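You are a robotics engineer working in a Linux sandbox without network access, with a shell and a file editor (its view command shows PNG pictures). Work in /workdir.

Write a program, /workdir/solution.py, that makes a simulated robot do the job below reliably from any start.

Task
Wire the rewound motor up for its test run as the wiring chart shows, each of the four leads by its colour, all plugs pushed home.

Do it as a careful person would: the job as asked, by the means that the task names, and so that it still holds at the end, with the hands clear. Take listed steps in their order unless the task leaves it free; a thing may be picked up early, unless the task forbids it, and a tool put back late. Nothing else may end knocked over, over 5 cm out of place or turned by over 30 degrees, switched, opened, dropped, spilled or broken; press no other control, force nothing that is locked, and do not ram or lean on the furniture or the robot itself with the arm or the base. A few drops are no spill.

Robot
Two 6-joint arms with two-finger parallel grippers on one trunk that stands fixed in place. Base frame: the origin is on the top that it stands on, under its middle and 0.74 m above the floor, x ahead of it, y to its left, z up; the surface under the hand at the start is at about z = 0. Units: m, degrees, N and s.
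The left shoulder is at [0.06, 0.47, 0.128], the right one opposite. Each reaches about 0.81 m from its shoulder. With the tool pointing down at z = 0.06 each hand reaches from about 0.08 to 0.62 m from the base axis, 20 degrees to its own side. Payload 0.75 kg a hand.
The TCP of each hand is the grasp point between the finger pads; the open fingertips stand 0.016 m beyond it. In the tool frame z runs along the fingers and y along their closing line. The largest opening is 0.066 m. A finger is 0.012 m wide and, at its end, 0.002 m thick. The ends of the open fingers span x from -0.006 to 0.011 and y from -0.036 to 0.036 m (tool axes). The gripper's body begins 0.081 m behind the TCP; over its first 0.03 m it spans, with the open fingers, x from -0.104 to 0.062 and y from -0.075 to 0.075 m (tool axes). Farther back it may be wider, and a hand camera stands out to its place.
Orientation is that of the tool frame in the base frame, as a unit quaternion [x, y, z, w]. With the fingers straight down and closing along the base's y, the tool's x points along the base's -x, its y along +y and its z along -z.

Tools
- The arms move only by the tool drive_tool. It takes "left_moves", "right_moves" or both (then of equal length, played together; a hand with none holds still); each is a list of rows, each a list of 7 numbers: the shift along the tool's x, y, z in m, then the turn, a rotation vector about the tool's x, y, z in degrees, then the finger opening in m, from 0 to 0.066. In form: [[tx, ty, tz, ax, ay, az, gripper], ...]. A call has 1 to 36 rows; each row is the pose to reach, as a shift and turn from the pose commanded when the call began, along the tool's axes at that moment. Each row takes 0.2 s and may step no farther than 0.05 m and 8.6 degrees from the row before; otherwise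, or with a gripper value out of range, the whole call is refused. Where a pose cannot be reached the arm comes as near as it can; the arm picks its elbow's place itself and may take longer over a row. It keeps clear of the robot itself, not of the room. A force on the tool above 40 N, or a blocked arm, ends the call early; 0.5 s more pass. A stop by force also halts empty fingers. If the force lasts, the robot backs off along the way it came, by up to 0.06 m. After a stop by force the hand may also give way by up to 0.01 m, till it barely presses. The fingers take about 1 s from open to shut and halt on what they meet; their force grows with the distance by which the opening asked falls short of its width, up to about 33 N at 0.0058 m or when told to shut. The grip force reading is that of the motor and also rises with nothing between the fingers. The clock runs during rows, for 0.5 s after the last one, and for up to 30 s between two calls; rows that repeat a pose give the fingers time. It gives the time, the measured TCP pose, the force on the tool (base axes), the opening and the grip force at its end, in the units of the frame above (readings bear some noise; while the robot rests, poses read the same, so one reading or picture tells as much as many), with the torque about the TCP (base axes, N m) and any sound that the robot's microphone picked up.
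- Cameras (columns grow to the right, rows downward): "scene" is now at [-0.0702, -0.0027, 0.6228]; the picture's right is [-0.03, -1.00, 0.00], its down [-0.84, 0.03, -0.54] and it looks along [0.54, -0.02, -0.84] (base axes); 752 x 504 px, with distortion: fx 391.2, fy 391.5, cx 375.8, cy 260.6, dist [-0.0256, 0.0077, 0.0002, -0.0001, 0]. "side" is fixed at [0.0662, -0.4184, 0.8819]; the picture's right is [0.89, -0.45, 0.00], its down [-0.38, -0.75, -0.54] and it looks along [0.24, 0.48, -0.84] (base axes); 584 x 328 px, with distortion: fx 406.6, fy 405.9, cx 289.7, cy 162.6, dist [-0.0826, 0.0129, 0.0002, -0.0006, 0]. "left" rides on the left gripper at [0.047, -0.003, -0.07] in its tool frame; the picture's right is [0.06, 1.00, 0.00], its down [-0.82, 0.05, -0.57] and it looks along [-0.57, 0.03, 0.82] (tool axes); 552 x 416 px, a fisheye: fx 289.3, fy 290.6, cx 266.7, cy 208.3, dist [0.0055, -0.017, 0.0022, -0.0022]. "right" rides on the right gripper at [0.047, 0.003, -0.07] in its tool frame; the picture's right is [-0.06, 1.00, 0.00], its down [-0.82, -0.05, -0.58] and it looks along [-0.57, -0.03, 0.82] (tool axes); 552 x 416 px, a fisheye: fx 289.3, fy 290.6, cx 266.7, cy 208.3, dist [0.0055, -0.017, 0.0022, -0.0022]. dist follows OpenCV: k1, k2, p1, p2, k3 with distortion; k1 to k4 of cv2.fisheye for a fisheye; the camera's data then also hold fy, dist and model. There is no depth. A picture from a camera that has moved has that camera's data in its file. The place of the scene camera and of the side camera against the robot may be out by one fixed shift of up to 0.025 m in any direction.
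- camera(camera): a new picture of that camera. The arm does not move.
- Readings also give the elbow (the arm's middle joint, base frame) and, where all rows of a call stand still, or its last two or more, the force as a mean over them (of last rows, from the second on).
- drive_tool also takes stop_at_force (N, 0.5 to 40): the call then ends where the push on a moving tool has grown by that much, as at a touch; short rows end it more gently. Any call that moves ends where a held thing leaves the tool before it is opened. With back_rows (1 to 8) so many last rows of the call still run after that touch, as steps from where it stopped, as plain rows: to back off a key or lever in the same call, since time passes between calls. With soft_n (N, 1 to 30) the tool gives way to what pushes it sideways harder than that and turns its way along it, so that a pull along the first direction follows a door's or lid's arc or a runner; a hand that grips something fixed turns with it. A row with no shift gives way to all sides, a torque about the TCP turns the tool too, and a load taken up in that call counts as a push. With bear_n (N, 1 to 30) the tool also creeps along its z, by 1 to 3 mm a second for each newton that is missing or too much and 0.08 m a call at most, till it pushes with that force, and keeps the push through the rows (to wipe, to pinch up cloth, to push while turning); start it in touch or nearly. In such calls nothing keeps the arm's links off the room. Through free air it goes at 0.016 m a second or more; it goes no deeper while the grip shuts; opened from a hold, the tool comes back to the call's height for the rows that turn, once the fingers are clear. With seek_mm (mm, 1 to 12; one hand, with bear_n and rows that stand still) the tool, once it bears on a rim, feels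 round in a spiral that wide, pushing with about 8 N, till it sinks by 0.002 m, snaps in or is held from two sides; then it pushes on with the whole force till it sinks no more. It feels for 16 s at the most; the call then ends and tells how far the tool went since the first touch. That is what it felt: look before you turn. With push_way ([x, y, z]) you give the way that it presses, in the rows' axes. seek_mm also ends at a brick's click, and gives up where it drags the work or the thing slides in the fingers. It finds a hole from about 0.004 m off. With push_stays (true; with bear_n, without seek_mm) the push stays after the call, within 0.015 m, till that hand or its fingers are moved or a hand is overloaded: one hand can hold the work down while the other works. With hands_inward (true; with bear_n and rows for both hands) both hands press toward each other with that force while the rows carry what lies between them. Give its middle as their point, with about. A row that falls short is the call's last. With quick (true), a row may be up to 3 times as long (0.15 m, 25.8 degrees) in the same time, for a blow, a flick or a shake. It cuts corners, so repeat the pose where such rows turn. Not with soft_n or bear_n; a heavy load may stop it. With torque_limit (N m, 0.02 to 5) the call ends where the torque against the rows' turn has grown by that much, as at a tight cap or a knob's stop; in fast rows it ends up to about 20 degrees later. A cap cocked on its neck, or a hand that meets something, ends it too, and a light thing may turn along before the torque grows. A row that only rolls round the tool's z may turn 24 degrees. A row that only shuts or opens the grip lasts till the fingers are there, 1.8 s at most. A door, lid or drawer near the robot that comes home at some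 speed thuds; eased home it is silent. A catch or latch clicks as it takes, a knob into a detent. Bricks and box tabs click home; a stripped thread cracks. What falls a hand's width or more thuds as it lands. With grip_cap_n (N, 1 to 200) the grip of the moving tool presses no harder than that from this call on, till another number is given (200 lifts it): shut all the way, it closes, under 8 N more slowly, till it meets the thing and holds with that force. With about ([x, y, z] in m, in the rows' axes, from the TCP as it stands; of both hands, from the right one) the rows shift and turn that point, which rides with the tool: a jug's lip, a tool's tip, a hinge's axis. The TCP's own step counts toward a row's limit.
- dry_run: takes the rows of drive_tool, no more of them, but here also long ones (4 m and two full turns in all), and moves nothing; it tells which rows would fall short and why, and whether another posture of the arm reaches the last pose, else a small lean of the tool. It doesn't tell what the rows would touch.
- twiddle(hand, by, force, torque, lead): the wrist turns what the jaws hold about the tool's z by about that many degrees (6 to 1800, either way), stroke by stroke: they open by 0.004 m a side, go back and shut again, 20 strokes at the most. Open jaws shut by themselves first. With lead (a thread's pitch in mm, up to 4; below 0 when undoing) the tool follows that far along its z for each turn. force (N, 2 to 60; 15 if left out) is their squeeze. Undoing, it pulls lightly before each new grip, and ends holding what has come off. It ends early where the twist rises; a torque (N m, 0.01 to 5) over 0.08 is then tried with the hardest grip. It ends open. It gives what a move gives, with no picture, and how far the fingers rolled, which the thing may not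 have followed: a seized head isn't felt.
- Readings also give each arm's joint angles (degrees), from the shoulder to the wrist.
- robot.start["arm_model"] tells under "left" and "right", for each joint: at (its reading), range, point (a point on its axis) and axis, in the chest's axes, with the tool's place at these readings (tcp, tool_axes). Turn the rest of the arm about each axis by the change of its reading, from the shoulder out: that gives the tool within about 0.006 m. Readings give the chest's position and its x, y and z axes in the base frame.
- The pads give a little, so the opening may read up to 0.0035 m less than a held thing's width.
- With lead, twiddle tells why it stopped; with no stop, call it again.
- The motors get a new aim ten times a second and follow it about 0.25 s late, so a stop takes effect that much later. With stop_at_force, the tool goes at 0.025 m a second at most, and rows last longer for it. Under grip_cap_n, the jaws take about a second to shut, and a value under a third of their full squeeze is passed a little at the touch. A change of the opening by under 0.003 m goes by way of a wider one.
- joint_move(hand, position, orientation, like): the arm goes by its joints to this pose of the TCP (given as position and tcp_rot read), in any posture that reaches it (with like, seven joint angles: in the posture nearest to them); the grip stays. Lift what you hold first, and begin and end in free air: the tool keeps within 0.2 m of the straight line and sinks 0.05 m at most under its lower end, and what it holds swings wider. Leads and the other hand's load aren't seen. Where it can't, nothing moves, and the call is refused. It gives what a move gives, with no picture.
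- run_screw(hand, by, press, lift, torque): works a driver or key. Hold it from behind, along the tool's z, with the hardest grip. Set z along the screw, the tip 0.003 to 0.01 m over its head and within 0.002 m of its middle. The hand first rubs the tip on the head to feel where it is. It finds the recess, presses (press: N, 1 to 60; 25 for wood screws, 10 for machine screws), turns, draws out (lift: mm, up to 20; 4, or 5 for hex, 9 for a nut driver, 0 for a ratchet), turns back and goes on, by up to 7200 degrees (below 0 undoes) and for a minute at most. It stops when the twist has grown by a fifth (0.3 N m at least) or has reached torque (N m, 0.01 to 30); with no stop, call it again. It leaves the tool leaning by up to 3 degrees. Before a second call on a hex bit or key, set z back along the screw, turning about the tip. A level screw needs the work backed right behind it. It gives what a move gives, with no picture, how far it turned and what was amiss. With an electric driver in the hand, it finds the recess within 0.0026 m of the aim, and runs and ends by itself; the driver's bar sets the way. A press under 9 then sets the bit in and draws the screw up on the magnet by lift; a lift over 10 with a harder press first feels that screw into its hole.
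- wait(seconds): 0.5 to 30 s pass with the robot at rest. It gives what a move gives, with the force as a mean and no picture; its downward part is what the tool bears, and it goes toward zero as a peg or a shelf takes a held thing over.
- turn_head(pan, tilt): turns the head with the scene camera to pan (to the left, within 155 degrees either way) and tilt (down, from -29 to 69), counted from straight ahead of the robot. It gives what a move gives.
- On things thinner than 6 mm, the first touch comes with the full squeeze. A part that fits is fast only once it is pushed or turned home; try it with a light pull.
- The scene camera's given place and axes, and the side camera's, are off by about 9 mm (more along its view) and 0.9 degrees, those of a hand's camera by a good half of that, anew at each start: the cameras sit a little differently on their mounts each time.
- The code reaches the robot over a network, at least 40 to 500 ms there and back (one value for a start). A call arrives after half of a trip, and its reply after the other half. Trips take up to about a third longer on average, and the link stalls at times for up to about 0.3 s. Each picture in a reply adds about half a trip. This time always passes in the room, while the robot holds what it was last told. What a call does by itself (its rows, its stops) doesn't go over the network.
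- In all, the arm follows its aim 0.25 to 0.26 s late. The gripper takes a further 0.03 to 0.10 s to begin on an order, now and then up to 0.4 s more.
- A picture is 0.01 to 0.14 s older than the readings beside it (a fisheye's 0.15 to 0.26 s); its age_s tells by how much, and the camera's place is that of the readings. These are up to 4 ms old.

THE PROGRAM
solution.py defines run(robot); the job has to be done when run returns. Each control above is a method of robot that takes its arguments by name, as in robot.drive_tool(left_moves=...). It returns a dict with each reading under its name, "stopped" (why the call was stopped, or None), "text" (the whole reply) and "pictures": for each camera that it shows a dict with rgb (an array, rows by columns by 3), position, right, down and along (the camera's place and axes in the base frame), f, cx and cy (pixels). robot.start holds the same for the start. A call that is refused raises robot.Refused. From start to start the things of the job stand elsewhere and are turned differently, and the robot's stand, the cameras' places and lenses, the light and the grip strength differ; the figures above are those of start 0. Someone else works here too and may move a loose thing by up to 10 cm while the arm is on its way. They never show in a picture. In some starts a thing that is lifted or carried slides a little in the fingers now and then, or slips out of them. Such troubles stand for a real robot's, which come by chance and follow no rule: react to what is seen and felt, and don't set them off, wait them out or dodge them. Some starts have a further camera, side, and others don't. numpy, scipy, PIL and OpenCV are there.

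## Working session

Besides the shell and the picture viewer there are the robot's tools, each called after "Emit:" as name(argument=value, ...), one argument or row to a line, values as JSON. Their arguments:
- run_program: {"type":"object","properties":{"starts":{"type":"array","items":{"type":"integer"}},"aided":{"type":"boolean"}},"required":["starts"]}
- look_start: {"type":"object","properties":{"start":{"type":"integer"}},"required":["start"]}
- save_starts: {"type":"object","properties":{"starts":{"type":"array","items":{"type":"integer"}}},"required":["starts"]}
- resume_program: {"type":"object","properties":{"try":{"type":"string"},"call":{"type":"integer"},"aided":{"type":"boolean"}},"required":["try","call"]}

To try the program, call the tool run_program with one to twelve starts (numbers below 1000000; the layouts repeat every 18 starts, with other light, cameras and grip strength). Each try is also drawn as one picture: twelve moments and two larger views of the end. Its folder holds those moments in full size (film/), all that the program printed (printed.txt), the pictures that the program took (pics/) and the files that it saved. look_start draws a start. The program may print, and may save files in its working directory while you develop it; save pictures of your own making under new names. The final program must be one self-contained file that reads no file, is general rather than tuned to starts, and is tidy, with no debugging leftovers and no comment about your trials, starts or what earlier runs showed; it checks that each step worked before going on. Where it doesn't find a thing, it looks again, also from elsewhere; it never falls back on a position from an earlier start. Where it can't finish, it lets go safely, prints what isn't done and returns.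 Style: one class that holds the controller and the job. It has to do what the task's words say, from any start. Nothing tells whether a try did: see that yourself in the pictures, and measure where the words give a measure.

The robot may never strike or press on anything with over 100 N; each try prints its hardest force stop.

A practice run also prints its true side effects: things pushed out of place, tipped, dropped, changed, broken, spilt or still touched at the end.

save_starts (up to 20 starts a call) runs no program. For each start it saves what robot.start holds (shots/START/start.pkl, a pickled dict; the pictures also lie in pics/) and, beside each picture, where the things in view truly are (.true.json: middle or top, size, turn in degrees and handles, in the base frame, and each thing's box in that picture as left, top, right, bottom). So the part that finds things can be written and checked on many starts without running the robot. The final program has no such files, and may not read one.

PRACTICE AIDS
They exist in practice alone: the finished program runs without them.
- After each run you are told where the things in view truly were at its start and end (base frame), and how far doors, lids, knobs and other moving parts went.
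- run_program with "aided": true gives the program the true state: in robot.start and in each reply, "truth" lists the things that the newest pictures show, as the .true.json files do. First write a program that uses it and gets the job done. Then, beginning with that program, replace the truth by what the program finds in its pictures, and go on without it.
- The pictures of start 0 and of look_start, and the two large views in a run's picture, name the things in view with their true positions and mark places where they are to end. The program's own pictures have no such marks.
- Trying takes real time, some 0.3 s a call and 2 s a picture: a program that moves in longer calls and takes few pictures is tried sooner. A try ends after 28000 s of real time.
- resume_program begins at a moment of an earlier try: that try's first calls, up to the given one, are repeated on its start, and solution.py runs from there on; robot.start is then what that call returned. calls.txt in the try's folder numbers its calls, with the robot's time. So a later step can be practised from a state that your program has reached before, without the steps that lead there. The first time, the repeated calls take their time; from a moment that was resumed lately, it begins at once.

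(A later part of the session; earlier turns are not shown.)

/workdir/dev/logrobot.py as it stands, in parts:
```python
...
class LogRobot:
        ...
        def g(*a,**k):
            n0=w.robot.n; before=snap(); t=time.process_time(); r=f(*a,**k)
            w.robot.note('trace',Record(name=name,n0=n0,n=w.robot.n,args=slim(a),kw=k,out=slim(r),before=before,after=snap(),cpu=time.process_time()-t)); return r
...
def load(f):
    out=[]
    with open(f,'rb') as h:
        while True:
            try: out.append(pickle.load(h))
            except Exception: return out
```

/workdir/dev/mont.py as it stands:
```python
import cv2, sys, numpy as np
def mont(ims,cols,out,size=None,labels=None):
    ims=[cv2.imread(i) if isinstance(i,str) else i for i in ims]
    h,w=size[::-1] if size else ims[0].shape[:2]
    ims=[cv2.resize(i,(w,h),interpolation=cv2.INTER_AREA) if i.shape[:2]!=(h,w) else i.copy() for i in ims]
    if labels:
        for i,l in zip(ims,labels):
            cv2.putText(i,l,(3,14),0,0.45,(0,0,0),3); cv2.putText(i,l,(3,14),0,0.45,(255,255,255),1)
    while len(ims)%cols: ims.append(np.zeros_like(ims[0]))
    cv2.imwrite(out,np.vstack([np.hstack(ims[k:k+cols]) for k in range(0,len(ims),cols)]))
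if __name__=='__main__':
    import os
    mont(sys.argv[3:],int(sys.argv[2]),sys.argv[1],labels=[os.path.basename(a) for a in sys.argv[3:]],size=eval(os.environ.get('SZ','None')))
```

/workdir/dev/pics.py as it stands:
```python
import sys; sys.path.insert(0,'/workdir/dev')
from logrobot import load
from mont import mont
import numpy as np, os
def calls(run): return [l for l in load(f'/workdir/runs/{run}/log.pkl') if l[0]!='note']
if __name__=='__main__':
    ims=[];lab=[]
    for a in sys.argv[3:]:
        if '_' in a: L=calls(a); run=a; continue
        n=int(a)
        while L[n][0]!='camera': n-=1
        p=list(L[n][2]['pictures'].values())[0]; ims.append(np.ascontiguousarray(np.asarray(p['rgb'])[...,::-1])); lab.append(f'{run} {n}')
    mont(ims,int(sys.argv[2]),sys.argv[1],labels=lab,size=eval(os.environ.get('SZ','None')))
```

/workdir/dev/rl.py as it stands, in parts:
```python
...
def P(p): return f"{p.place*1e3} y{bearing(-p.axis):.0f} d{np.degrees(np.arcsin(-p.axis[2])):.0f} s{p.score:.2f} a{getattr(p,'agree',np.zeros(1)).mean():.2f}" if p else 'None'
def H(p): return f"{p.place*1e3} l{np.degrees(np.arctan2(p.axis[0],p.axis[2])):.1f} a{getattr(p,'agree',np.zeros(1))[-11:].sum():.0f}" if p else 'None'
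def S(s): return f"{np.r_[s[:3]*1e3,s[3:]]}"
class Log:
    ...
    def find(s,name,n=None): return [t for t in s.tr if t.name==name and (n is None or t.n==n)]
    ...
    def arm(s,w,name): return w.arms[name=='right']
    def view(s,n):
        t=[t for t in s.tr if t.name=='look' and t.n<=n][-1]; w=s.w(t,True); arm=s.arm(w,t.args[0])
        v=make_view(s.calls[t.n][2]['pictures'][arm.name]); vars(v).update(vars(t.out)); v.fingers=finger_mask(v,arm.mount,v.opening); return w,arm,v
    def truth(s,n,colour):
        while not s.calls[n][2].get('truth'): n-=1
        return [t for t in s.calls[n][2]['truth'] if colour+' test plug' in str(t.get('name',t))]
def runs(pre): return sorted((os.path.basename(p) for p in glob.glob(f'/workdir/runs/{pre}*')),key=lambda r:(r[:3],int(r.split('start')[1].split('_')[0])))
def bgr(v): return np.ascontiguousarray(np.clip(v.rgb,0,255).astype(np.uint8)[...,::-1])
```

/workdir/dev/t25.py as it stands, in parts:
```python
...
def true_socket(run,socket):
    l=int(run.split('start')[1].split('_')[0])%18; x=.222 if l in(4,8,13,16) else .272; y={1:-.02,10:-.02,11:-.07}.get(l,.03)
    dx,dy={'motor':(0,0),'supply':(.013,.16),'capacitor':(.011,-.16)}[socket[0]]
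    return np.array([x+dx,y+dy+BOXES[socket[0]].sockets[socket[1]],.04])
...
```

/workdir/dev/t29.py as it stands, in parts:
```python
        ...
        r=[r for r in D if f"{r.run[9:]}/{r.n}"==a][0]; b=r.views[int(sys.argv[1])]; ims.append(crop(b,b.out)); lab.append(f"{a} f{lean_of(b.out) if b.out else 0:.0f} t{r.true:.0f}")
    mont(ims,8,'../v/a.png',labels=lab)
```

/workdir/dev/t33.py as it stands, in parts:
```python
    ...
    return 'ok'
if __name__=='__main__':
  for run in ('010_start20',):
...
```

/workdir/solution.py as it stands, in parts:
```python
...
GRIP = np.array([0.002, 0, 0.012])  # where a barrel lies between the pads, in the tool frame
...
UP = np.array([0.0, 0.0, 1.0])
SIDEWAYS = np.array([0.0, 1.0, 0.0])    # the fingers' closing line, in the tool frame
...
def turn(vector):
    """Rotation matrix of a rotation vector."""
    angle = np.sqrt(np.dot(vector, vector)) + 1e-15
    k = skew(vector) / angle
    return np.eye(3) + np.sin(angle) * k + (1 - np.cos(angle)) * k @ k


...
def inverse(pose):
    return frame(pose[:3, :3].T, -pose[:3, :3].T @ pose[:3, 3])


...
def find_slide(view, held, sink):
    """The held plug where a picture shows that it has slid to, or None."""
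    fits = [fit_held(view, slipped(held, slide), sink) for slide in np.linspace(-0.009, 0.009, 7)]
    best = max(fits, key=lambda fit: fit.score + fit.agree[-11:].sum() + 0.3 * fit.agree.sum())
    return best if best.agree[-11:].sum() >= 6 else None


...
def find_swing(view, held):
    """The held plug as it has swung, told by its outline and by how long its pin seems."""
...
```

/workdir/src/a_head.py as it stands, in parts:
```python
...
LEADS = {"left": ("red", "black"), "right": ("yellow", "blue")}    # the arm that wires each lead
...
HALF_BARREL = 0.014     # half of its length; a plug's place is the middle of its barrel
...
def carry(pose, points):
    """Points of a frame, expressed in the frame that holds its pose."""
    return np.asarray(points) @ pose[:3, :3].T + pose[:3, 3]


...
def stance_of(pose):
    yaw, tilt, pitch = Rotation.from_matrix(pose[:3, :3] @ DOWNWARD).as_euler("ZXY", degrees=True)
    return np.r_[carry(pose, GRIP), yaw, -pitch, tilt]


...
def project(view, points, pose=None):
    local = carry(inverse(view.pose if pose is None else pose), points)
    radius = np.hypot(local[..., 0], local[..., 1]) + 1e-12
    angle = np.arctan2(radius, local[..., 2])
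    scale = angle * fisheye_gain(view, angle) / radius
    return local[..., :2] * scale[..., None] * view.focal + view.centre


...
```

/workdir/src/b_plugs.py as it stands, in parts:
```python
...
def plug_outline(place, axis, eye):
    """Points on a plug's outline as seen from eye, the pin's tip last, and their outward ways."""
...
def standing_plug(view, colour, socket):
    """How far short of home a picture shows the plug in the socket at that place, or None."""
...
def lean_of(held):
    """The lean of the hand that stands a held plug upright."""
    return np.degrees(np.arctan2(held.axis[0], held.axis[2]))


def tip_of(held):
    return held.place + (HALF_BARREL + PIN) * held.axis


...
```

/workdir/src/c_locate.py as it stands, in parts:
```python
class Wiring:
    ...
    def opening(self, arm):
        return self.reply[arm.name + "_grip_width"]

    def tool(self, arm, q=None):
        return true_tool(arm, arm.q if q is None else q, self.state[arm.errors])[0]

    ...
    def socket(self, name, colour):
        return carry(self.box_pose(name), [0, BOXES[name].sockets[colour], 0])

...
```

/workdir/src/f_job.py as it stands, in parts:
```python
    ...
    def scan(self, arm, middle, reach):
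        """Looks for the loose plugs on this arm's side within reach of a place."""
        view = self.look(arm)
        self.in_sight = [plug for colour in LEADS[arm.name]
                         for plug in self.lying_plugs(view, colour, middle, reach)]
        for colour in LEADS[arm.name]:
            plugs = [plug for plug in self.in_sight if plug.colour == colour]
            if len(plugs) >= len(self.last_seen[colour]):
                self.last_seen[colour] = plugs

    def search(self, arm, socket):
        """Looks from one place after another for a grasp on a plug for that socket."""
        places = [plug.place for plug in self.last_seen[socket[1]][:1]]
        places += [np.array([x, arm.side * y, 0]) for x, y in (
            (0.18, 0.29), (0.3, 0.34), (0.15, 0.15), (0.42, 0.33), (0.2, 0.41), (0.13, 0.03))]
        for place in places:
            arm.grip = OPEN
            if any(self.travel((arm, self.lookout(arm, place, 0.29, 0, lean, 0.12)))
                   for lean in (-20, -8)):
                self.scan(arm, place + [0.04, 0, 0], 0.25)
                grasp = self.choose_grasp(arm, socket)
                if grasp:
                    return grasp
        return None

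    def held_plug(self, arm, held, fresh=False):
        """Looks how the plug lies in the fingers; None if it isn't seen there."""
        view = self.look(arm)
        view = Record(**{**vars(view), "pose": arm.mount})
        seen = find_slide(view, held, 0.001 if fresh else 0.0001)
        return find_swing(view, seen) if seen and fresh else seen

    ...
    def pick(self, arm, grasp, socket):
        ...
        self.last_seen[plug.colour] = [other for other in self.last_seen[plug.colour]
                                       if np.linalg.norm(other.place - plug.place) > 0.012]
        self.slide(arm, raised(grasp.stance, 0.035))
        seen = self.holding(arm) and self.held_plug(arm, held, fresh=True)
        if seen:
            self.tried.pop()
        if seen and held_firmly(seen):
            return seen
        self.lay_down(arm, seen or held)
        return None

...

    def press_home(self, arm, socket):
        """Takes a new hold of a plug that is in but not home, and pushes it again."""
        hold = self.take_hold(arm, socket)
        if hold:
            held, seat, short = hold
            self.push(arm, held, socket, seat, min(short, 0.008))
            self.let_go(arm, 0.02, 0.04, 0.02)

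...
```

Emit:
run_program(
  starts=[0,5,16,19],
  aided=true,
)

```text
start 0: the program ran to its end; ended at 1008 s after 720 calls; force stops 0; side effects: none; picture: runs/015_start0/film.png
truly, at the start (base frame, m): red test lead middle [0.355, 0.259, 0.003]; red test plug middle [0.259, 0.293, 0.006], turned -110.0 degrees; red test plug middle [0.244, 0.254, 0.006], turned -110.0 degrees; black test lead middle [0.369, 0.363, 0.003]; black test plug middle [0.269, 0.403, 0.006], turned -101.0 degrees; black test plug middle [0.261, 0.362, 0.006], turned -101.0 degrees; yellow test lead middle [0.385, -0.3, 0.003]; yellow test plug middle [0.277, -0.304, 0.006], turned -77.0 degrees; yellow test plug middle [0.287, -0.345, 0.006], turned -77.0 degrees; blue test lead middle [0.241, -0.175, 0.004]; blue test plug middle [0.169, -0.114, 0.006], turned -66.0 degrees; blue test plug middle [0.186, -0.152, 0.006], turned -66.0 degrees; wiring chart middle [0.613, 0.024, 0.133], turned -92.0 degrees
truly, at the end (base frame, m): red test lead middle [0.279, 0.14, 0.08]; red test plug middle [0.285, 0.211, 0.052], turned -45.0 degrees; red test plug middle [0.272, 0.048, 0.052], turned -55.0 degrees; black test lead middle [0.306, 0.124, 0.142]; black test plug middle [0.272, 0.084, 0.052], turned -153.0 degrees; black test plug middle [0.285, 0.169, 0.052], turned -91.0 degrees; yellow test lead middle [0.325, -0.047, 0.112]; yellow test plug middle [0.283, -0.109, 0.052], turned -79.0 degrees; yellow test plug middle [0.272, 0.012, 0.052], turned -8.0 degrees; blue test lead middle [0.257, -0.105, 0.057]; blue test plug middle [0.283, -0.151, 0.052], turned -84.0 degrees; blue test plug middle [0.272, -0.024, 0.052], turned -66.0 degrees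; slot insulator middle [0.231, 0.556, 0.028], turned 0.0 degrees; slot insulator middle [0.231, 0.59, 0.028], turned 0.0 degrees; knurled lock nut middle [0.315, 0.58, 0.007], turned -90.0 degrees; slot insulator middle [0.231, 0.624, 0.028], turned 0.0 degrees
home 4 missing [('supply', 'red'), ('motor', 'red'), ('supply', 'black'), ('motor', 'blue')] snapsnapsnapsnapsnapsnapsnapsnap

start 5: the program ran to its end; ended at 620 s after 462 calls; force stops 0; side effects: none; picture: runs/015_start5/film.png
truly, at the start (base frame, m): red test lead middle [0.281, 0.315, 0.003]; red test plug middle [0.173, 0.325, 0.006], turned -84.0 degrees; red test plug middle [0.177, 0.283, 0.006], turned -84.0 degrees; black test lead middle [0.327, 0.423, 0.003]; black test plug middle [0.218, 0.424, 0.006], turned -80.0 degrees; black test plug middle [0.226, 0.383, 0.006], turned -80.0 degrees; yellow test lead middle [0.402, -0.435, 0.003]; yellow test plug middle [0.328, -0.356, 0.006], turned -126.0 degrees; yellow test plug middle [0.303, -0.389, 0.006], turned -126.0 degrees; blue test lead middle [0.334, -0.204, 0.003]; blue test plug middle [0.224, -0.198, 0.006], turned -74.0 degrees; blue test plug middle [0.236, -0.238, 0.006], turned -74.0 degrees; wiring chart middle [0.614, -0.029, 0.133], turned -90.0 degrees
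truly, at the end (base frame, m): red test lead middle [0.311, 0.126, 0.119]; red test plug middle [0.272, 0.048, 0.052], turned -162.0 degrees; red test plug middle [0.285, 0.211, 0.052], turned -97.0 degrees; black test lead middle [0.309, 0.123, 0.141]; black test plug middle [0.272, 0.084, 0.052], turned -147.0 degrees; black test plug middle [0.285, 0.169, 0.052], turned -101.0 degrees; yellow test lead middle [0.305, -0.048, 0.135]; yellow test plug middle [0.283, -0.109, 0.052], turned -85.0 degrees; yellow test plug middle [0.272, 0.012, 0.052], turned 2.0 degrees; blue test lead middle [0.308, -0.084, 0.133]; blue test plug middle [0.283, -0.151, 0.052], turned -85.0 degrees; blue test plug middle [0.272, -0.024, 0.052], turned -38.0 degrees; slot insulator middle [0.231, 0.556, 0.028], turned 0.0 degrees; slot insulator middle [0.231, 0.59, 0.028], turned 0.0 degrees; knurled lock nut middle [0.315, 0.58, 0.007], turned -90.0 degrees; slot insulator middle [0.231, 0.624, 0.028], turned 0.0 degrees
home 6 missing [('motor', 'red'), ('motor', 'yellow')] snapsnapsnapsnapsnapsnapsnapsnap

start 16: the program ran to its end; ended at 755 s after 493 calls; force stops 0; side effects: none; picture: runs/015_start16/film.png
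truly, at the start (base frame, m): red test lead middle [0.239, 0.313, 0.003]; red test plug middle [0.139, 0.269, 0.006], turned -55.0 degrees; red test plug middle [0.163, 0.235, 0.006], turned -55.0 degrees; black test lead middle [0.311, 0.425, 0.003]; black test plug middle [0.202, 0.425, 0.006], turned -79.0 degrees; black test plug middle [0.21, 0.384, 0.006], turned -79.0 degrees; yellow test lead middle [0.385, -0.289, 0.003]; yellow test plug middle [0.276, -0.293, 0.006], turned -77.0 degrees; yellow test plug middle [0.286, -0.334, 0.006], turned -77.0 degrees; blue test lead middle [0.187, -0.241, 0.003]; blue test plug middle [0.112, -0.164, 0.006], turned -125.0 degrees; blue test plug middle [0.088, -0.198, 0.006], turned -125.0 degrees; wiring chart middle [0.561, -0.003, 0.133], turned -91.0 degrees
truly, at the end (base frame, m): red test lead middle [0.257, 0.128, 0.11]; red test plug middle [0.235, 0.211, 0.052], turned -85.0 degrees; red test plug middle [0.222, 0.048, 0.052], turned -62.0 degrees; black test lead middle [0.259, 0.124, 0.14]; black test plug middle [0.222, 0.084, 0.052], turned -150.0 degrees; black test plug middle [0.235, 0.169, 0.052], turned -97.0 degrees; yellow test lead middle [0.255, -0.048, 0.135]; yellow test plug middle [0.233, -0.109, 0.052], turned -83.0 degrees; yellow test plug middle [0.222, 0.012, 0.052], turned -1.0 degrees; blue test lead middle [0.251, -0.088, 0.135]; blue test plug middle [0.233, -0.151, 0.052], turned -80.0 degrees; blue test plug middle [0.222, -0.024, 0.052], turned -8.0 degrees; slot insulator middle [0.181, 0.556, 0.028], turned 0.0 degrees; knurled lock nut middle [0.265, 0.58, 0.007], turned -90.0 degrees; slot insulator middle [0.181, 0.59, 0.028], turned 0.0 degrees; slot insulator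 middle [0.181, 0.624, 0.028], turned 0.0 degrees
home 6 missing [('supply', 'black'), ('motor', 'yellow')] snapsnapsnapsnapsnapsnapsnapsnap

start 19: the program ran to its end; ended at 825 s after 600 calls; force stops 0; side effects: none; picture: runs/015_start19/film.png
truly, at the start (base frame, m): red test lead middle [0.409, 0.214, 0.003]; red test plug middle [0.317, 0.272, 0.006], turned -111.0 degrees; red test plug middle [0.302, 0.233, 0.006], turned -111.0 degrees; black test lead middle [0.285, 0.269, 0.003]; black test plug middle [0.22, 0.246, 0.006], turned -105.0 degrees; black test plug middle [0.209, 0.206, 0.006], turned -105.0 degrees; yellow test lead middle [0.36, -0.39, 0.003]; yellow test plug middle [0.26, -0.35, 0.006], turned -101.0 degrees; yellow test plug middle [0.252, -0.391, 0.006], turned -101.0 degrees; blue test lead middle [0.257, -0.297, 0.003]; blue test plug middle [0.161, -0.246, 0.006], turned -107.0 degrees; blue test plug middle [0.149, -0.287, 0.006], turned -107.0 degrees; wiring chart middle [0.613, 0.004, 0.133], turned -90.0 degrees
truly, at the end (base frame, m): red test lead middle [0.31, 0.076, 0.108]; red test plug middle [0.285, 0.161, 0.052], turned -98.0 degrees; red test plug middle [0.272, -0.002, 0.052], turned -27.0 degrees; black test lead middle [0.277, 0.128, 0.081]; black test plug middle [0.285, 0.119, 0.052], turned -99.0 degrees; black test plug middle [0.272, 0.034, 0.052], turned -56.0 degrees; yellow test lead middle [0.305, -0.098, 0.137]; yellow test plug middle [0.283, -0.159, 0.052], turned -86.0 degrees; yellow test plug middle [0.272, -0.038, 0.052], turned -23.0 degrees; blue test lead middle [0.304, -0.137, 0.134]; blue test plug middle [0.283, -0.201, 0.052], turned -77.0 degrees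; blue test plug middle [0.272, -0.074, 0.052], turned -21.0 degrees; slot insulator middle [0.231, 0.506, 0.028], turned 0.0 degrees; slot insulator middle [0.231, 0.54, 0.028], turned 0.0 degrees; knurled lock nut middle [0.315, 0.53, 0.007], turned -90.0 degrees; black shaft collar middle [0.315, 0.6, 0.01], turned -90.0 degrees
home 5 missing [('motor', 'red'), ('motor', 'black'), ('capacitor', 'blue')] snapsnapsnapsnapsnapsnapsnapsnap
```

```bash
cd /workdir/dev; cat > notes.py <<'E'
from rl import *
def show(g,a=0,b=9999,brief=False):
    line=''
    for t in g.tr:
        if not a<=t.n<=b: continue
        k=t.name; s=None
        if k=='scan' and not brief: s=' | '.join(p.colour[:3]+P(p) for p in pickle.loads(t.after)['in_sight'])
        elif k=='choose_grasp' and (not brief or not t.out): s=t.out and S(t.out.stance)+f' o{t.out.opening*1e3:.0f}' or 'None'
        elif k=='travel' and not t.out and t.args: s='FAILED '+S(t.args[0][1].round(3))+str(g.calls[t.n][2].get('stopped') if t.n>t.n0 else 'no route')[:150]
        elif k=='pinch':
            w=g.w(t,True); arm=g.arm(w,t.args[0]); off=(stance_of(w.tool(arm))-t.args[1].stance)[:3]*1e3
            if not brief or not t.out or abs(off).max()>2.5 or t.args[1].stance[5] or t.args[1].stance[4]>-20: s=f"{t.out} {S(t.args[1].stance.round(3)).replace(' ',',').replace(',,',',').replace(',,',',')} off{off} w{w.opening(arm)*1e3:.1f}"
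        elif k=='held_plug' and (not brief or not t.out or np.linalg.norm(t.out.place-t.args[1].place)>.002 or abs(lean_of(t.out)-lean_of(t.args[1]))>4): s=H(t.args[1])+' -> '+H(t.out)
        elif k=='push':
            B=[x for x in g.find('bear') if t.n0<x.n<=t.n]; snapped=any('snap' in str(g.calls[n][2].get('heard')) for n in range(t.n0+1,t.n+1))
            if not brief or not snapped or max(x.out[1] for x in B[:-2])>9: s=f"{t.out} {'snap' if snapped else ''} "+' '.join(f"{x.out[0]*1e3:.1f}/{x.out[1]:.0f}" for x in (B[-3:] if brief and not snapped else B))
        elif k in('lay_down','unplug','hoist','press_home'): s=f"from {t.n0} {t.args[1] if k in('unplug','press_home') else ''}"
        elif k=='plug_in': s=f"{t.args[2][0][:3]} {t.args[2][1]} {'ok' if t.out else 'FAILED'}"
        if s: print(t.n,'' if k=='plug_in' else k,s,end=' ; ' if brief and (k=='plug_in' or s=='None') else '\n')
    print()
if __name__=='__main__':
    x=[a for a in sys.argv[1:] if a!='-b']
    for r in ([x[0]] if '_' in x[0] else runs(x[0])): print('#',r); show(Log(r),*map(int,x[1:]),brief='-b' in sys.argv)
E
python3 notes.py 015 -b | grep -v "press_home" | cut -c1-260 | awk '/push True  /{n++; if(n%5) next} {print}'
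```

```text
# 015_start0
29 pinch True [264.,292.,6.,-20.7,-25.,-10.,] off[ 0.3 -0.1  0.6] w10.6
45 push False  13.5/4 13.3/6 13.4/8
54 push False  13.3/4 13.3/6 13.1/8
65 push False  12.1/4 12.1/7 11.9/9
74 push False  12.4/5 12.4/7 12.4/9
81 push False  13.0/3 12.8/5 12.8/8
91 push False  13.2/3 13.0/5 13.1/8
101 push False  13.2/3 13.1/6 13.0/8
103  sup red FAILED ; 108 lay_down from 103 
143  sup red ok ; 156 pinch True [226.,227.,5.,19.,0.,-10.] off[-0.5  0.3  0.7] w10.6
162 lay_down from 158 
195  mot red ok ; 231  sup black ok ; 268  mot black ok ; 308  cap yellow ok ; 337 push False  12.5/5 12.1/6 12.0/8
347 push False  13.1/5 13.1/7 13.1/9
366 push True snap 16.5/1 14.6/2 12.5/3 12.2/5 12.0/6 7.3/6 6.2/7 5.6/8 5.5/10 4.9/12 4.7/14 4.5/15 4.0/17 3.6/19 0.8/-0
423  cap blue ok ; 435 pinch True [,198.,-162.,,6.,,6.5,0.,,0.,] off[-0.5 -0.2  0.2] w10.6
437 held_plug [ 2.5  0.  11.7] l87.0 a0 -> [ 2.5 -0.  11.3] l75.8 a8
440 held_plug [ 2.5 -0.  11.3] l75.8 a8 -> None
452 push False  12.9/5 12.6/7 12.4/9
463 push False  13.3/5 13.2/7 13.1/9
473 push False  12.8/5 12.7/7 12.6/9
484 push False  12.9/5 12.8/7 12.8/9
493 push False  13.8/6 13.7/7 13.6/9
650 push True  -2.4/16 -2.4/18 -2.4/1

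# 015_start5
31 held_plug [ 2.6  0.  12.8] l54.8 a0 -> [ 0.8  0.1 10.3] l54.6 a11
53  sup red ok ; 87 push True snap 13.6/-0 12.4/1 10.7/1 9.5/3 7.2/3 6.8/5 6.2/6 5.5/8 4.4/9 4.1/11 0.3/10 0.2/14 0.1/1
89  mot red ok ; 126  sup black ok ; 129 choose_grasp None ; 142 held_plug [ 2.7  0.  11. ] l63.4 a0 -> [ 2.4  0.1 10.3] l54.2 a10
163  mot black ok ; 200 push True snap 15.6/1 14.3/2 13.9/4 11.1/4 8.9/4 7.4/5 7.2/7 6.2/8 5.6/9 4.7/11 0.6/9 0.3/13 0.3/1
202  cap yellow ok ; 214 pinch True [,287.,-299.,,5.,59.6,-15.,,0.,] off[0.1 0.3 0.1] w10.7
216 held_plug [ 3.4 -0.  12. ] l74.3 a0 -> [ 0.7 -0.2 13. ] l75.0 a10
219 held_plug [ 0.7 -0.2 13. ] l75.0 a10 -> None
221 held_plug [ 0.7 -0.2 13. ] l75.0 a10 -> None
237 push True snap 15.2/0 14.9/2 14.8/4 12.6/5 9.6/5 7.7/6 7.2/7 6.6/9 6.2/11 2.1/10 2.0/14 2.1/1
239  mot yellow ok ; 251 pinch True [,220.,-199.,,5.,14.6,-15.,,0.,] off[-3.   1.2  0.1] w10.7
256 held_plug [-0.8 -0.1 10.4] l76.0 a8 -> None
258 held_plug [-0.8 -0.1 10.4] l76.0 a8 -> None
277  cap blue ok ; 289 pinch False [,232.,-245.,,6.,17.2,-20.,,0.,] off[ 0.7  0.7 -0.8] w5.5
304 held_plug [ 2.3 -0.  12.4] l59.0 a0 -> [ 3.7  0.1 10.5] l52.6 a11
326 push True snap 13.9/-0 12.9/1 11.3/2 10.0/3 7.7/4 7.0/5 6.9/7 6.5/9 5.8/10 5.5/12 5.1/14 4.6/15 0.1/14 -0.3/18 -0.4/1

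# 015_start16
31 pinch True [144.,268.,5.,33.7,-30.,-10.,] off[-1.5  0.8  1.1] w10.5
33 held_plug [ 1.7 -0.  12.8] l59.3 a0 -> [-0.8 -0.  11.7] l59.8 a11
55  sup red ok ; 67 pinch True [173.,232.,6.,5.1,0.,0.,] off[-0.2 -0.1  0.2] w10.5
69 held_plug [ 2.7  0.  11.7] l86.0 a0 -> [ 0.6  0.1 10.1] l76.8 a8
74 held_plug [ 0.7 -0.2 10.1] l76.8 a6 -> None
92  mot red ok ; 95 choose_grasp None ; 130 push True snap 15.2/1 13.5/1 12.2/2 10.6/3 9.8/4 9.0/5 7.5/6 6.1/7 4.6/7 4.1/9 1.5/8 -0.4/8 -0.4/13 -0.5/2
132  sup black ok ; 147 held_plug [ 2.9 -0.  11.6] l59.7 a0 -> [ 1.   0.2 10.7] l58.5 a10
170  mot black ok ; 206  cap yellow ok ; 220 pinch True [,275.,-308.,,4.,71.5,-15.,,0.,] off[ 0.8 -0.4 -0.6] w10.5
222 travel FAILED [195.  -15.  105.   39.3  74.5   0. ]no route
222  mot yellow FAILED ; 226 lay_down from 222 
239 pinch True [,294.,-279.,,5.,72.3,-30.,,0.,] off[2.7 1.8 0.1] w10.5
264  mot yellow ok ; 301 push True snap 14.8/1 13.9/2 12.9/3 11.6/4 10.5/5 9.0/6 6.8/5 5.7/6 4.6/7 3.9/9 2.5/10 -0.3/9 -0.4/13 -0.3/2
303  cap blue ok ; 338  mot blue ok ; 342 travel FAILED [167.   7. 100. -15.  32.   0.]no route
354 travel FAILED [167.  30. 100.  15.  32.   0.]no route
378 push True  -1.7/16 -1.8/18 -1.8/1
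408 travel FAILED [167.   7. 100. -15.  32.   0.]no route
474 travel FAILED [167. -23.  90.  15.  38.   0.]no route
476 travel FAILED [167.   8. 100. -15.  32.   0.]no route
488 travel FAILED [191. 222. 110. -35.  28.   0.]no route

# 015_start19
55  sup red ok ; 68 pinch True [300.,222.,7.,-38.9,0.,-10.,] off[-1.4  0.9 -0. ] w10.3
70 held_plug [ 1.4  0.  11.4] l84.7 a0 -> [3.6 0.1 7.2] l72.4 a10
92  mot red ok ; 128  sup black ok ; 140 pinch True [216.,201.,5.,-17.6,0.,0.,] off[ 0.7  0.9 -0.2] w10.6
146 lay_down from 142 
160 held_plug [ 3.1  0.  12.2] l64.6 a0 -> [ 5.7  0.1 14.1] l64.3 a10
180  mot black ok ; 217  cap yellow ok ; 253  mot yellow ok ; 290  cap blue ok ; 323  mot blue ok ; 333 travel FAILED [ 233. -214.  110.   35.   28.    0.]no route
395 push True  -2.3/17 -2.4/19 -2.4/1
446 travel FAILED [ 233. -235.  110.   35.   28.    0.]no route
525 push True  2.4/17 2.3/19 2.2/1
578 travel FAILED [ 233. -213.  110.   35.   28.    0.]no route
```

```bash
cd /workdir/dev; cat > t34.py <<'E'
from rl import *
from t25 import true_socket
for run in runs(sys.argv[1]):
  g=Log(run); print(run)
  for t in g.find('enter'):
    sock=t.args[2]; held=t.args[1]; ps=[p for p in g.find('push') if t.n0<p.n<=t.n]
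    if len(sys.argv)>2 and len(ps)<2: continue
    h=[x for x in g.find('held_plug') if x.n<=t.n0][-1]
    w=g.w(h,True); arm=g.arm(w,h.args[0]); T=w.tool(arm); c=carry(T,held.place+.002*held.axis); ax=T[:3,:3]@held.axis
    tr=min(g.truth(h.n,held.colour),key=lambda x:np.linalg.norm(x['centre']-c)); ts=true_socket(run,sock)
    err=(tr['centre']-ts-(c-w.socket(*sock)))*1e3; m=[len(l.out.marks) for l in g.find('look') if h.n-3<=l.n<=h.n]
    e=g.w(t,True); ea=g.arm(e,h.args[0]); end=(carry(e.tool(ea),held.place)-e.socket(*sock))*1e3
    print(f"{h.n} {sock[0][:3]} {sock[1][:3]} n{len(ps)} l{lean_of(held):.0f} y{held.place[1]*1e3:.1f},{np.degrees(held.axis[1]):.1f} m{m} err{err.round()} tilt {np.degrees(np.arccos(-ax[2])):.0f}/{tr['tilt']} end{end}")
E
python3 t34.py 015; cd ..; python3 dev/pics.py v/a.png 3 015_start0 31 34 36 329 442 498
```

```text
015_start0
36 sup red n7 l65 y0.1,0.1 m[10, 10] err[-1.  0.  0.] tilt 0/1 end[-0.9 -0.6 57.7]
127 sup red n1 l54 y0.1,-0.0 m[20, 10] err[ 1. -0.  1.] tilt 0/1 end[ 0.3  0.  13.3]
180 mot red n1 l59 y0.0,0.0 m[26, 22] err[-1. -0. -0.] tilt 0/0 end[ 0.9 -0.1 13.4]
215 sup bla n1 l54 y0.1,0.1 m[22, 14] err[ 0. -0.  1.] tilt 0/2 end[-0.1  0.1 13.4]
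251 mot bla n1 l64 y0.1,-0.1 m[24, 21] err[-1.  0.  0.] tilt 1/1 end[ 0.6  0.1 13.3]
290 cap yel n1 l55 y-0.1,0.3 m[21, 11] err[1. 0. 0.] tilt 1/1 end[-0.1 -0.4 13.4]
327 mot yel n3 l72 y-0.0,-0.6 m[6, 13] err[-2. -1. -0.] tilt 1/1 end[ 0.6  0.3 14.8]
406 cap blu n1 l59 y-0.1,0.0 m[10, 6] err[-0. -0.  0.] tilt 0/2 end[ 0.1 -0.1 13.4]
442 mot blu n6 l76 y0.0,-0.1 m[10, 9] err[-1. -0.  0.] tilt 0/1 end[ 2.2  0.9 13.8]
015_start5
36 sup red n1 l55 y0.1,-0.3 m[10, 10] err[1. 0. 0.] tilt 0/1 end[-0.4  0.3 13.3]
72 mot red n1 l54 y0.1,0.4 m[27, 22] err[ 2. -0.  0.] tilt 0/5 end[ 0.   0.3 14.1]
109 sup bla n1 l55 y0.1,0.1 m[23, 14] err[ 0. -0. -0.] tilt 0/4 end[ 0.1  0.3 13.9]
147 mot bla n1 l54 y0.0,0.6 m[25, 22] err[1. 0. 0.] tilt 1/3 end[ 0.3  0.1 14.1]
183 cap yel n1 l57 y-0.0,0.2 m[21, 11] err[ 1. -0. -1.] tilt 1/1 end[-0.6  0.3 14.3]
221 mot yel n1 l75 y-0.2,0.1 m[8, 16] err[-1. -0. -2.] tilt 0/1 end[ 0.4  0.6 16.1]
258 cap blu n1 l76 y-0.1,-0.1 m[0, 7] err[-1.  1. -0.] tilt 0/1 end[ 0.9 -0.5 13.9]
308 mot blu n1 l53 y0.1,0.3 m[19, 14] err[ 2.  0. -0.] tilt 0/6 end[-0.8  0.4 13.6]
015_start16
38 sup red n1 l60 y-0.0,0.2 m[10, 10] err[-0.  0. -0.] tilt 0/1 end[ 0.9 -0.1 13.7]
74 mot red n1 l77 y-0.2,-0.3 m[12, 20] err[-0.  1. -1.] tilt 0/4 end[ 0.4 -0.8 14.4]
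114 sup bla n1 l54 y0.1,0.2 m[19, 11] err[0. 0. 0.] tilt 0/2 end[-0.3  0.1 13.5]
152 mot bla n1 l59 y-0.0,-0.2 m[25, 20] err[-0. -0.  1.] tilt 1/2 end[ 0.4 -0.  13.5]
190 cap yel n1 l59 y-0.1,0.6 m[21, 15] err[0. 0. 0.] tilt 1/1 end[ 0.4 -0.1 13.6]
246 mot yel n1 l60 y-0.2,0.1 m[17, 14] err[-1.  0.  0.] tilt 0/0 end[ 0.8 -0.1 13.8]
283 cap blu n1 l54 y-0.1,-0.0 m[14, 7] err[1. 0. 1.] tilt 1/1 end[-0.6 -0.5 13.7]
323 mot blu n1 l58 y-0.1,0.5 m[20, 14] err[1. 0. 0.] tilt 0/1 end[-0.1  0.2 13.7]
015_start19
36 sup red n1 l54 y0.0,-0.3 m[20, 10] err[ 0.  0. -0.] tilt 1/2 end[ 0.3  0.  13.6]
75 mot red n1 l72 y-0.1,0.0 m[19, 20] err[-1. -1.  0.] tilt 0/6 end[ 0.6 -0.5 13.7]
111 sup bla n1 l64 y0.0,-0.2 m[19, 8] err[-1.  0.  0.] tilt 0/1 end[ 1.1  0.1 13.5]
165 mot bla n1 l64 y0.0,0.1 m[24, 21] err[-0. -0. -0.] tilt 0/1 end[ 1.1  0.3 13.3]
201 cap yel n1 l54 y-0.1,-0.3 m[24, 18] err[ 0.  1. -0.] tilt 0/1 end[-0.5  0.3 14. ]
236 mot yel n1 l69 y-0.1,-0.2 m[20, 16] err[-2. -0. -1.] tilt 0/0 end[ 1.8  0.3 13.9]
272 cap blu n1 l53 y-0.2,-0.0 m[7, 7] err[ 1. -0.  0.] tilt 0/1 end[-0.2  0.3 13.4]
308 mot blu n1 l60 y-0.1,-0.0 m[20, 17] err[ 2.  0. -1.] tilt 0/1 end[-1.4 -0.1 14. ]
```

View /workdir/v/a.png

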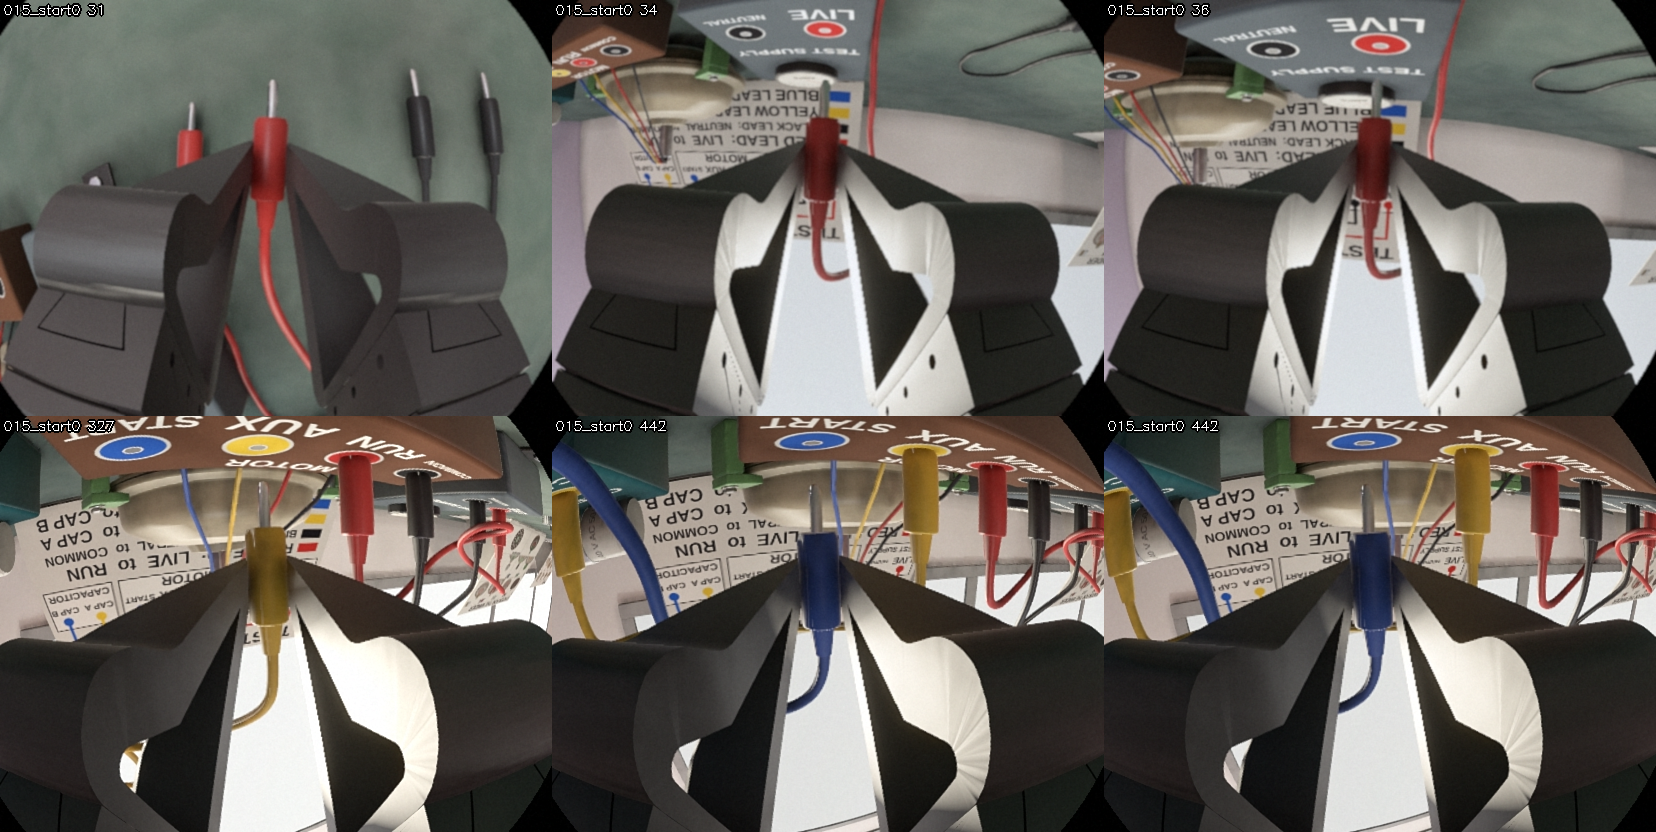

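```bash
cd /workdir/dev; cat > t35.py <<'E'
from rl import *
g=Log(sys.argv[1]); a,b=int(sys.argv[2]),int(sys.argv[3])
for p in g.find('push'):
    if not a<=p.n<=b: continue
    held,sock,seat=p.args[1:4]; e=[t for t in g.find('enter') if t.n0<=p.n0<t.n]; h0=e[0].args[1] if e else held
    def tip(t,after):
        w=g.w(t,after); arm=g.arm(w,t.args[0]); return ','.join(f'{x:.1f}' for x in (carry(w.tool(arm),tip_of(h0))-w.socket(*sock))*1e3)
    print(p.n0,tip(p,False),'|',' '.join(tip(t,True)+f'/{t.out[1]:.0f}' for t in g.find('bear') if p.n0<t.n<=min(p.n,p.n0+8)))
w=g.w(p); print([(np.degrees(a.droop).round(2).tolist(),np.degrees(a.slack).round(2).tolist()) for a in w.arms])
E
python3 t35.py 015_start0 30 143;python3 t35.py 015_start0 330 370; python3 t35.py 015_start0 440 520
```

```text
40 0.3,-0.4,2.8 | 0.0,2.0,0.8/1 -0.0,3.1,-0.3/2 0.2,2.9,-0.5/4 0.2,2.8,-0.7/6 0.4,2.8,-0.6/8
49 -2.3,-0.2,2.4 | -2.9,-0.6,1.1/1 -2.9,-0.4,-0.5/1 -2.9,-0.5,-0.6/4 -2.8,-0.4,-0.6/6 -2.7,-0.3,-0.8/8
59 2.5,-1.5,2.9 | 2.5,0.7,1.2/1 2.6,0.5,-1.4/0 2.7,0.4,-1.6/2 2.7,0.2,-1.7/4 2.7,0.1,-1.8/7 2.7,0.2,-2.0/9
68 -4.3,0.9,2.8 | -5.6,1.7,0.0/-1 -5.0,1.4,-0.7/1 -4.6,1.0,-0.8/3 -4.4,0.9,-1.2/5 -4.5,0.9,-1.3/7 -4.5,1.0,-1.3/9
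76 4.5,-1.1,3.1 | 4.2,-1.0,1.0/0 4.3,-0.7,-0.4/1 4.5,-0.8,-0.6/3 4.8,-0.9,-0.8/5 4.9,-0.9,-0.8/8
86 0.2,0.5,3.2 | 0.6,2.2,0.1/-0 0.6,2.6,-0.9/1 0.7,2.4,-0.8/3 0.8,2.5,-1.0/5 0.8,2.5,-0.9/8
96 -0.4,-1.1,2.0 | -0.3,-0.4,-0.5/-1 0.0,-0.6,-0.7/1 0.1,-0.4,-0.8/3 -0.1,-0.4,-0.9/6 0.1,-0.3,-1.0/8
129 0.1,0.3,1.2 | 0.7,-0.4,0.1/-0 -0.3,-0.2,-1.5/0 -0.3,-0.2,-1.7/2 0.5,0.3,-4.1/2 0.4,0.3,-5.2/3 0.5,0.3,-7.6/2 0.4,0.2,-8.9/3 0.3,0.1,-9.8/4
[([0.1, 0.02, -0.48, 0.46, -0.05, -0.49], [0.14, 1.01, 0.39, 0.19, 0.37, 0.09]), ([0.44, -0.4, -0.07, -0.24, 0.11, 0.6], [0.19, 0.8, 0.41, 0.19, 0.35, 0.17])]
331 -0.1,0.3,2.7 | 0.4,0.0,1.9/1 0.2,-0.9,-1.0/1 0.9,-0.4,-1.3/3 1.0,-0.5,-1.5/5 1.4,-0.3,-1.9/6 1.5,-0.2,-2.0/8
341 -1.9,-1.4,1.5 | -1.6,-1.4,2.1/1 -1.8,-3.1,0.5/2 -2.0,-3.2,-0.7/3 -2.0,-3.2,-0.8/5 -1.9,-3.0,-0.8/7 -1.9,-3.0,-0.8/9
351 1.8,0.3,2.4 | 1.7,2.5,2.6/1 1.5,2.1,0.7/2 1.9,1.5,-1.5/3 2.4,1.6,-1.7/5 2.4,1.6,-1.9/6 2.2,0.5,-6.6/6 2.6,0.6,-7.7/7 2.6,0.5,-8.3/8
[([0.1, 0.02, -0.48, 0.46, -0.05, -0.49], [0.14, 1.01, 0.39, 0.19, 0.37, 0.09]), ([0.44, -0.4, -0.07, -0.24, 0.11, 0.6], [0.19, 0.8, 0.41, 0.19, 0.35, 0.17])]
446 0.2,-1.3,0.9 | 0.4,0.4,2.5/1 0.4,0.2,2.0/3 0.4,-0.3,-0.3/4 0.5,-0.7,-1.1/5 0.4,-0.8,-1.4/7 0.7,-0.6,-1.6/9
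457 -2.1,-0.8,2.0 | -2.2,0.3,1.1/0 -2.0,-0.5,-0.5/1 -2.0,-0.4,-0.5/3 -2.0,-0.5,-0.6/5 -2.0,-0.4,-0.7/7 -1.8,-0.4,-0.9/9
467 2.0,0.3,0.7 | 2.2,2.1,1.0/0 2.1,1.7,-0.9/1 2.3,1.6,-1.0/3 2.3,1.7,-1.2/5 2.4,1.7,-1.3/7 2.6,1.7,-1.4/9
478 -4.2,-1.0,2.4 | -4.3,-2.7,0.7/0 -4.5,-2.9,-0.5/1 -4.4,-2.9,-0.5/3 -4.3,-2.6,-0.7/5 -4.3,-2.6,-0.8/7 -4.0,-2.6,-0.9/9
487 4.5,1.2,0.9 | 4.7,1.4,0.4/0 4.8,1.2,-0.3/2 4.9,1.4,-0.4/4 5.0,1.4,-0.5/6 5.1,1.5,-0.6/7 5.1,1.4,-0.7/9
496 -0.2,1.9,2.1 | 0.7,1.3,0.1/-0 0.9,1.6,-1.0/1 1.1,1.6,-1.5/3 1.2,1.6,-1.6/5 1.4,1.6,-1.6/7 2.0,0.9,-6.4/5 2.3,0.7,-9.1/6 2.6,1.0,-9.7/7
[([0.1, 0.02, -0.48, 0.46, -0.05, -0.49], [0.14, 1.01, 0.39, 0.19, 0.37, 0.09]), ([0.44, -0.4, -0.07, -0.24, 0.11, 0.6], [0.19, 0.8, 0.41, 0.19, 0.35, 0.17])]
```

```bash
cd /workdir/dev; cat > t36.py <<'E'
from rl import *
from t25 import true_socket
import solution
def collect(prefixes):
  D=[]
  for run in [r for p in prefixes for r in runs(p)]:
    g=Log(run); H_=g.find('held_plug')
    for i,t in enumerate(H_):
        if not t.kw: continue
        ups=[x for x in H_[i+1:i+3] if not x.kw and x.n<t.n+9]
        if len(ups)<2: continue
        prior=t.args[-1]; sock=[p for p in g.find('plug_in') if p.n0<=ups[1].n<=p.n][0].args[2]
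        w,arm,v=g.view(t.n); T=w.tool(arm); tr=min(g.truth(t.n,prior.colour),key=lambda x:np.linalg.norm(x['centre']-carry(T,GRIP)))
        v.rgb=v.rgb.astype(np.uint8); del v.fingers; v.pose=arm.mount; l0=stance_of(T)[4]
        w,arm,v2=g.view(ups[1].n); T=w.tool(arm); tr2=min(g.truth(ups[1].n,prior.colour),key=lambda x:np.linalg.norm(x['centre']-carry(T,GRIP))); l1=stance_of(T)[4]
        a,b=min(((a,b) for a in (l0+tr['tilt'],l0+180-tr['tilt']) for b in (l1-tr2['tilt'],l1+tr2['tilt'])),key=lambda p:abs(p[0]-p[1]))
        lean=(a+b)/2; axis=turn(np.radians(lean)*SIDEWAYS)@UP
        c=carry(inverse(T),tr2['centre']-true_socket(run,sock)+w.socket(*sock))
        D.append(Record(name=f'{run}/{t.n}',v=v,prior=prior,true=Record(place=c-.002*axis,axis=axis),gap=abs(a-b)))
  return D
if len(sys.argv)>1: pickle.dump(collect(sys.argv[1:]),open('../v/held2.pkl','wb'))
D=[r for r in pickle.load(open('../v/held2.pkl','rb')) if r.gap<4]; f0=solution.fit_held
for sink in (None,.001,.0004,.0002):
    solution.fit_held=lambda v,h,s: f0(v,h,sink); R=[]
    for r in D:
        v=Record(**vars(r.v)); v.rgb=v.rgb.astype(np.float32)
        f=r.prior if sink is None else find_slide(v,r.prior,0)
        if not f: print('none',r.name); continue
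        if sink: f=find_swing(v,f)
        n=np.cross(r.true.axis,SIDEWAYS); R.append([lean_of(r.true),(f.place-r.true.place)@n*1e3,lean_of(f)-lean_of(r.true),(tip_of(f)-tip_of(r.true))@n*1e3])
    R=np.array(R); print('sink',sink,'tip>1.8:',(abs(R[:,3])>1.8).sum(),'of',len(R))
    for a,b in((0,52),(52,57),(57,63),(63,72),(72,99)):
        m=R[(R[:,0]>=a)&(R[:,0]<b)]; print('  ',a,len(m),np.median(m[:,1:],0),m[:,1:].std(0))
E
python3 t36.py 010 015
```

```text
sink None tip>1.8: 26 of 100
   0 9 [ 1.5 12.7 -4.4] [1.1 3.3 1.4]
   52 43 [-0.6 -1.  -0.1] [0.8 1.5 1.2]
   57 21 [-0.1 -1.5  0.3] [0.6 4.1 1.9]
   63 17 [ 0.6 -0.9  1. ] [1.6 7.2 2.4]
   72 10 [ 1.  -0.2 -1.3] [1.2 5.9 2.2]
sink 0.001 tip>1.8: 17 of 100
   0 9 [ 0.1  1.2 -0.4] [1.1 4.7 2. ]
   52 43 [-0.9 -0.8 -0.4] [0.7 1.  0.7]
   57 21 [-0.  -1.   0.6] [0.9 1.1 0.9]
   63 17 [ 1.3 -0.4  1.4] [1.2 2.2 1.6]
   72 10 [0.9 0.1 0.9] [0.9 1.5 1.2]
none 015_start16/69
sink 0.0004 tip>1.8: 10 of 99
   0 9 [ 1.1  3.6 -0.3] [1.1 4.5 2.2]
   52 43 [-0.7 -0.4 -0.5] [0.8 0.9 0.8]
   57 21 [-0.1 -0.8  0.4] [0.6 1.1 0.7]
   63 17 [ 1.  -0.6  1.1] [1.5 3.2 1.1]
   72 9 [ 0.9 -0.6  1.1] [0.9 1.6 1.4]
none 015_start16/69
sink 0.0002 tip>1.8: 10 of 99
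   0 9 [1.3 4.3 0. ] [1.  4.3 2.2]
   52 43 [-0.7 -0.3 -0.5] [0.8 0.9 0.8]
   57 21 [-0.1 -0.9  0.2] [0.5 1.  0.6]
   63 17 [ 0.8 -0.9  1. ] [1.6 3.5 1. ]
   72 9 [ 0.8 -0.   1. ] [1.1 1.8 1.5]
```

```bash
cd /workdir/dev; cat > t37.py <<'E'
from rl import *
ims=[];lab=[]
for run in runs(sys.argv[1]):
  g=Log(run)
  for t in g.find('inspect')[:4]:
    s=''
    for l in [l for l in g.find('look') if t.n0<l.n<=t.n]:
        w,arm,v=g.view(l.n); im=bgr(v); s+=f' | {l.n} m{len(v.marks)}'
        for c in LEADS[arm.name]:
            p=w.socket(t.args[1],c); r=standing_plug(v,c,p); s+=f" {c[:3]} {r and round(r*1e3,1)}"
            for q in project(v,plug_outline(p+HALF_BARREL*UP,-UP,v.pose[:3,3])[0]): im[int(round(q[1]))%416,int(round(q[0]))%552]=(0,255,0)
        ims.append(cv2.resize(im[60:260,150:390],None,fx=1.7,fy=1.7)); lab.append(f'{run} {l.n}')
    print(run,t.args,s)
mont(ims[:12],4,'../v/a.png',labels=lab)
E
python3 t37.py 015
```

```text
015_start0 ('right', 'motor')  | 512 m22 yel -3.1 blu -2.5 | 514 m17 yel None blu 0.5 | 516 m20 yel None blu None | 518 m26 yel None blu 0.1
015_start0 ('right', 'capacitor')  | 520 m20 yel -2.9 blu -0.5 | 522 m7 yel 0.5 blu None
015_start0 ('left', 'motor')  | 525 m18 red -2.9 bla -3.2 | 527 m14 red -2.6 bla None | 529 m19 red -3.8 bla -3.7 | 531 m27 red None bla -2.1
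015_start0 ('left', 'supply')  | 533 m19 red -3.1 bla -3.1 | 535 m6 red -3.0 bla -4.0 | 537 m14 red -3.4 bla -3.6 | 539 m18 red 1.4 bla -1.9
015_start5 ('right', 'motor')  | 330 m17 yel None blu -2.5 | 332 m14 yel None blu 0.7 | 334 m18 yel None blu -3.1 | 336 m24 yel None blu 0.9
015_start5 ('right', 'capacitor')  | 338 m18 yel -3.0 blu -0.2 | 340 m6 yel 0.8 blu None
015_start5 ('left', 'motor')  | 343 m19 red -2.4 bla -2.3 | 345 m17 red -1.7 bla -2.4 | 347 m15 red None bla -3.0 | 349 m26 red 9.0 bla -1.3
015_start5 ('left', 'supply')  | 351 m19 red -3.1 bla -3.0 | 353 m6 red 0.3 bla -4.0 | 355 m16 red -3.2 bla -3.5 | 357 m21 red -0.2 bla 1.1
015_start16 ('right', 'motor')  | 340 m19 yel -3.3 blu -2.8 | 342 m15 yel -4.8 blu -2.2 | 344 m25 yel None blu 0.0
015_start16 ('right', 'capacitor')  | 346 m20 yel -3.2 blu -0.3 | 348 m7 yel 0.2 blu None
015_start16 ('left', 'motor')  | 352 m20 red -3.2 bla -0.3 | 354 m18 red None bla -2.6 | 356 m27 red None bla -1.4
015_start16 ('left', 'supply')  | 358 m21 red 0.4 bla -3.0 | 360 m7 red -0.4 bla -1.8
015_start19 ('right', 'motor')  | 325 m18 yel 0.0 blu -2.7 | 327 m16 yel 0.0 blu -4.5 | 329 m15 yel -4.6 blu -3.4 | 331 m24 yel None blu -0.0
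015_start19 ('right', 'capacitor')  | 333 m19 yel 2.5 blu -3.1 | 335 m15 yel -4.1 blu -3.1 | 337 m21 yel 0.5 blu None
015_start19 ('left', 'motor')  | 340 m16 red -2.8 bla -2.9 | 342 m17 red -1.2 bla None | 344 m17 red -3.7 bla -3.4 | 346 m24 red -6.6 bla None
015_start19 ('left', 'supply')  | 348 m16 red -2.4 bla -2.9 | 350 m5 red None bla -4.1 | 352 m13 red None bla -3.6 | 354 m17 red None bla -4.1
```

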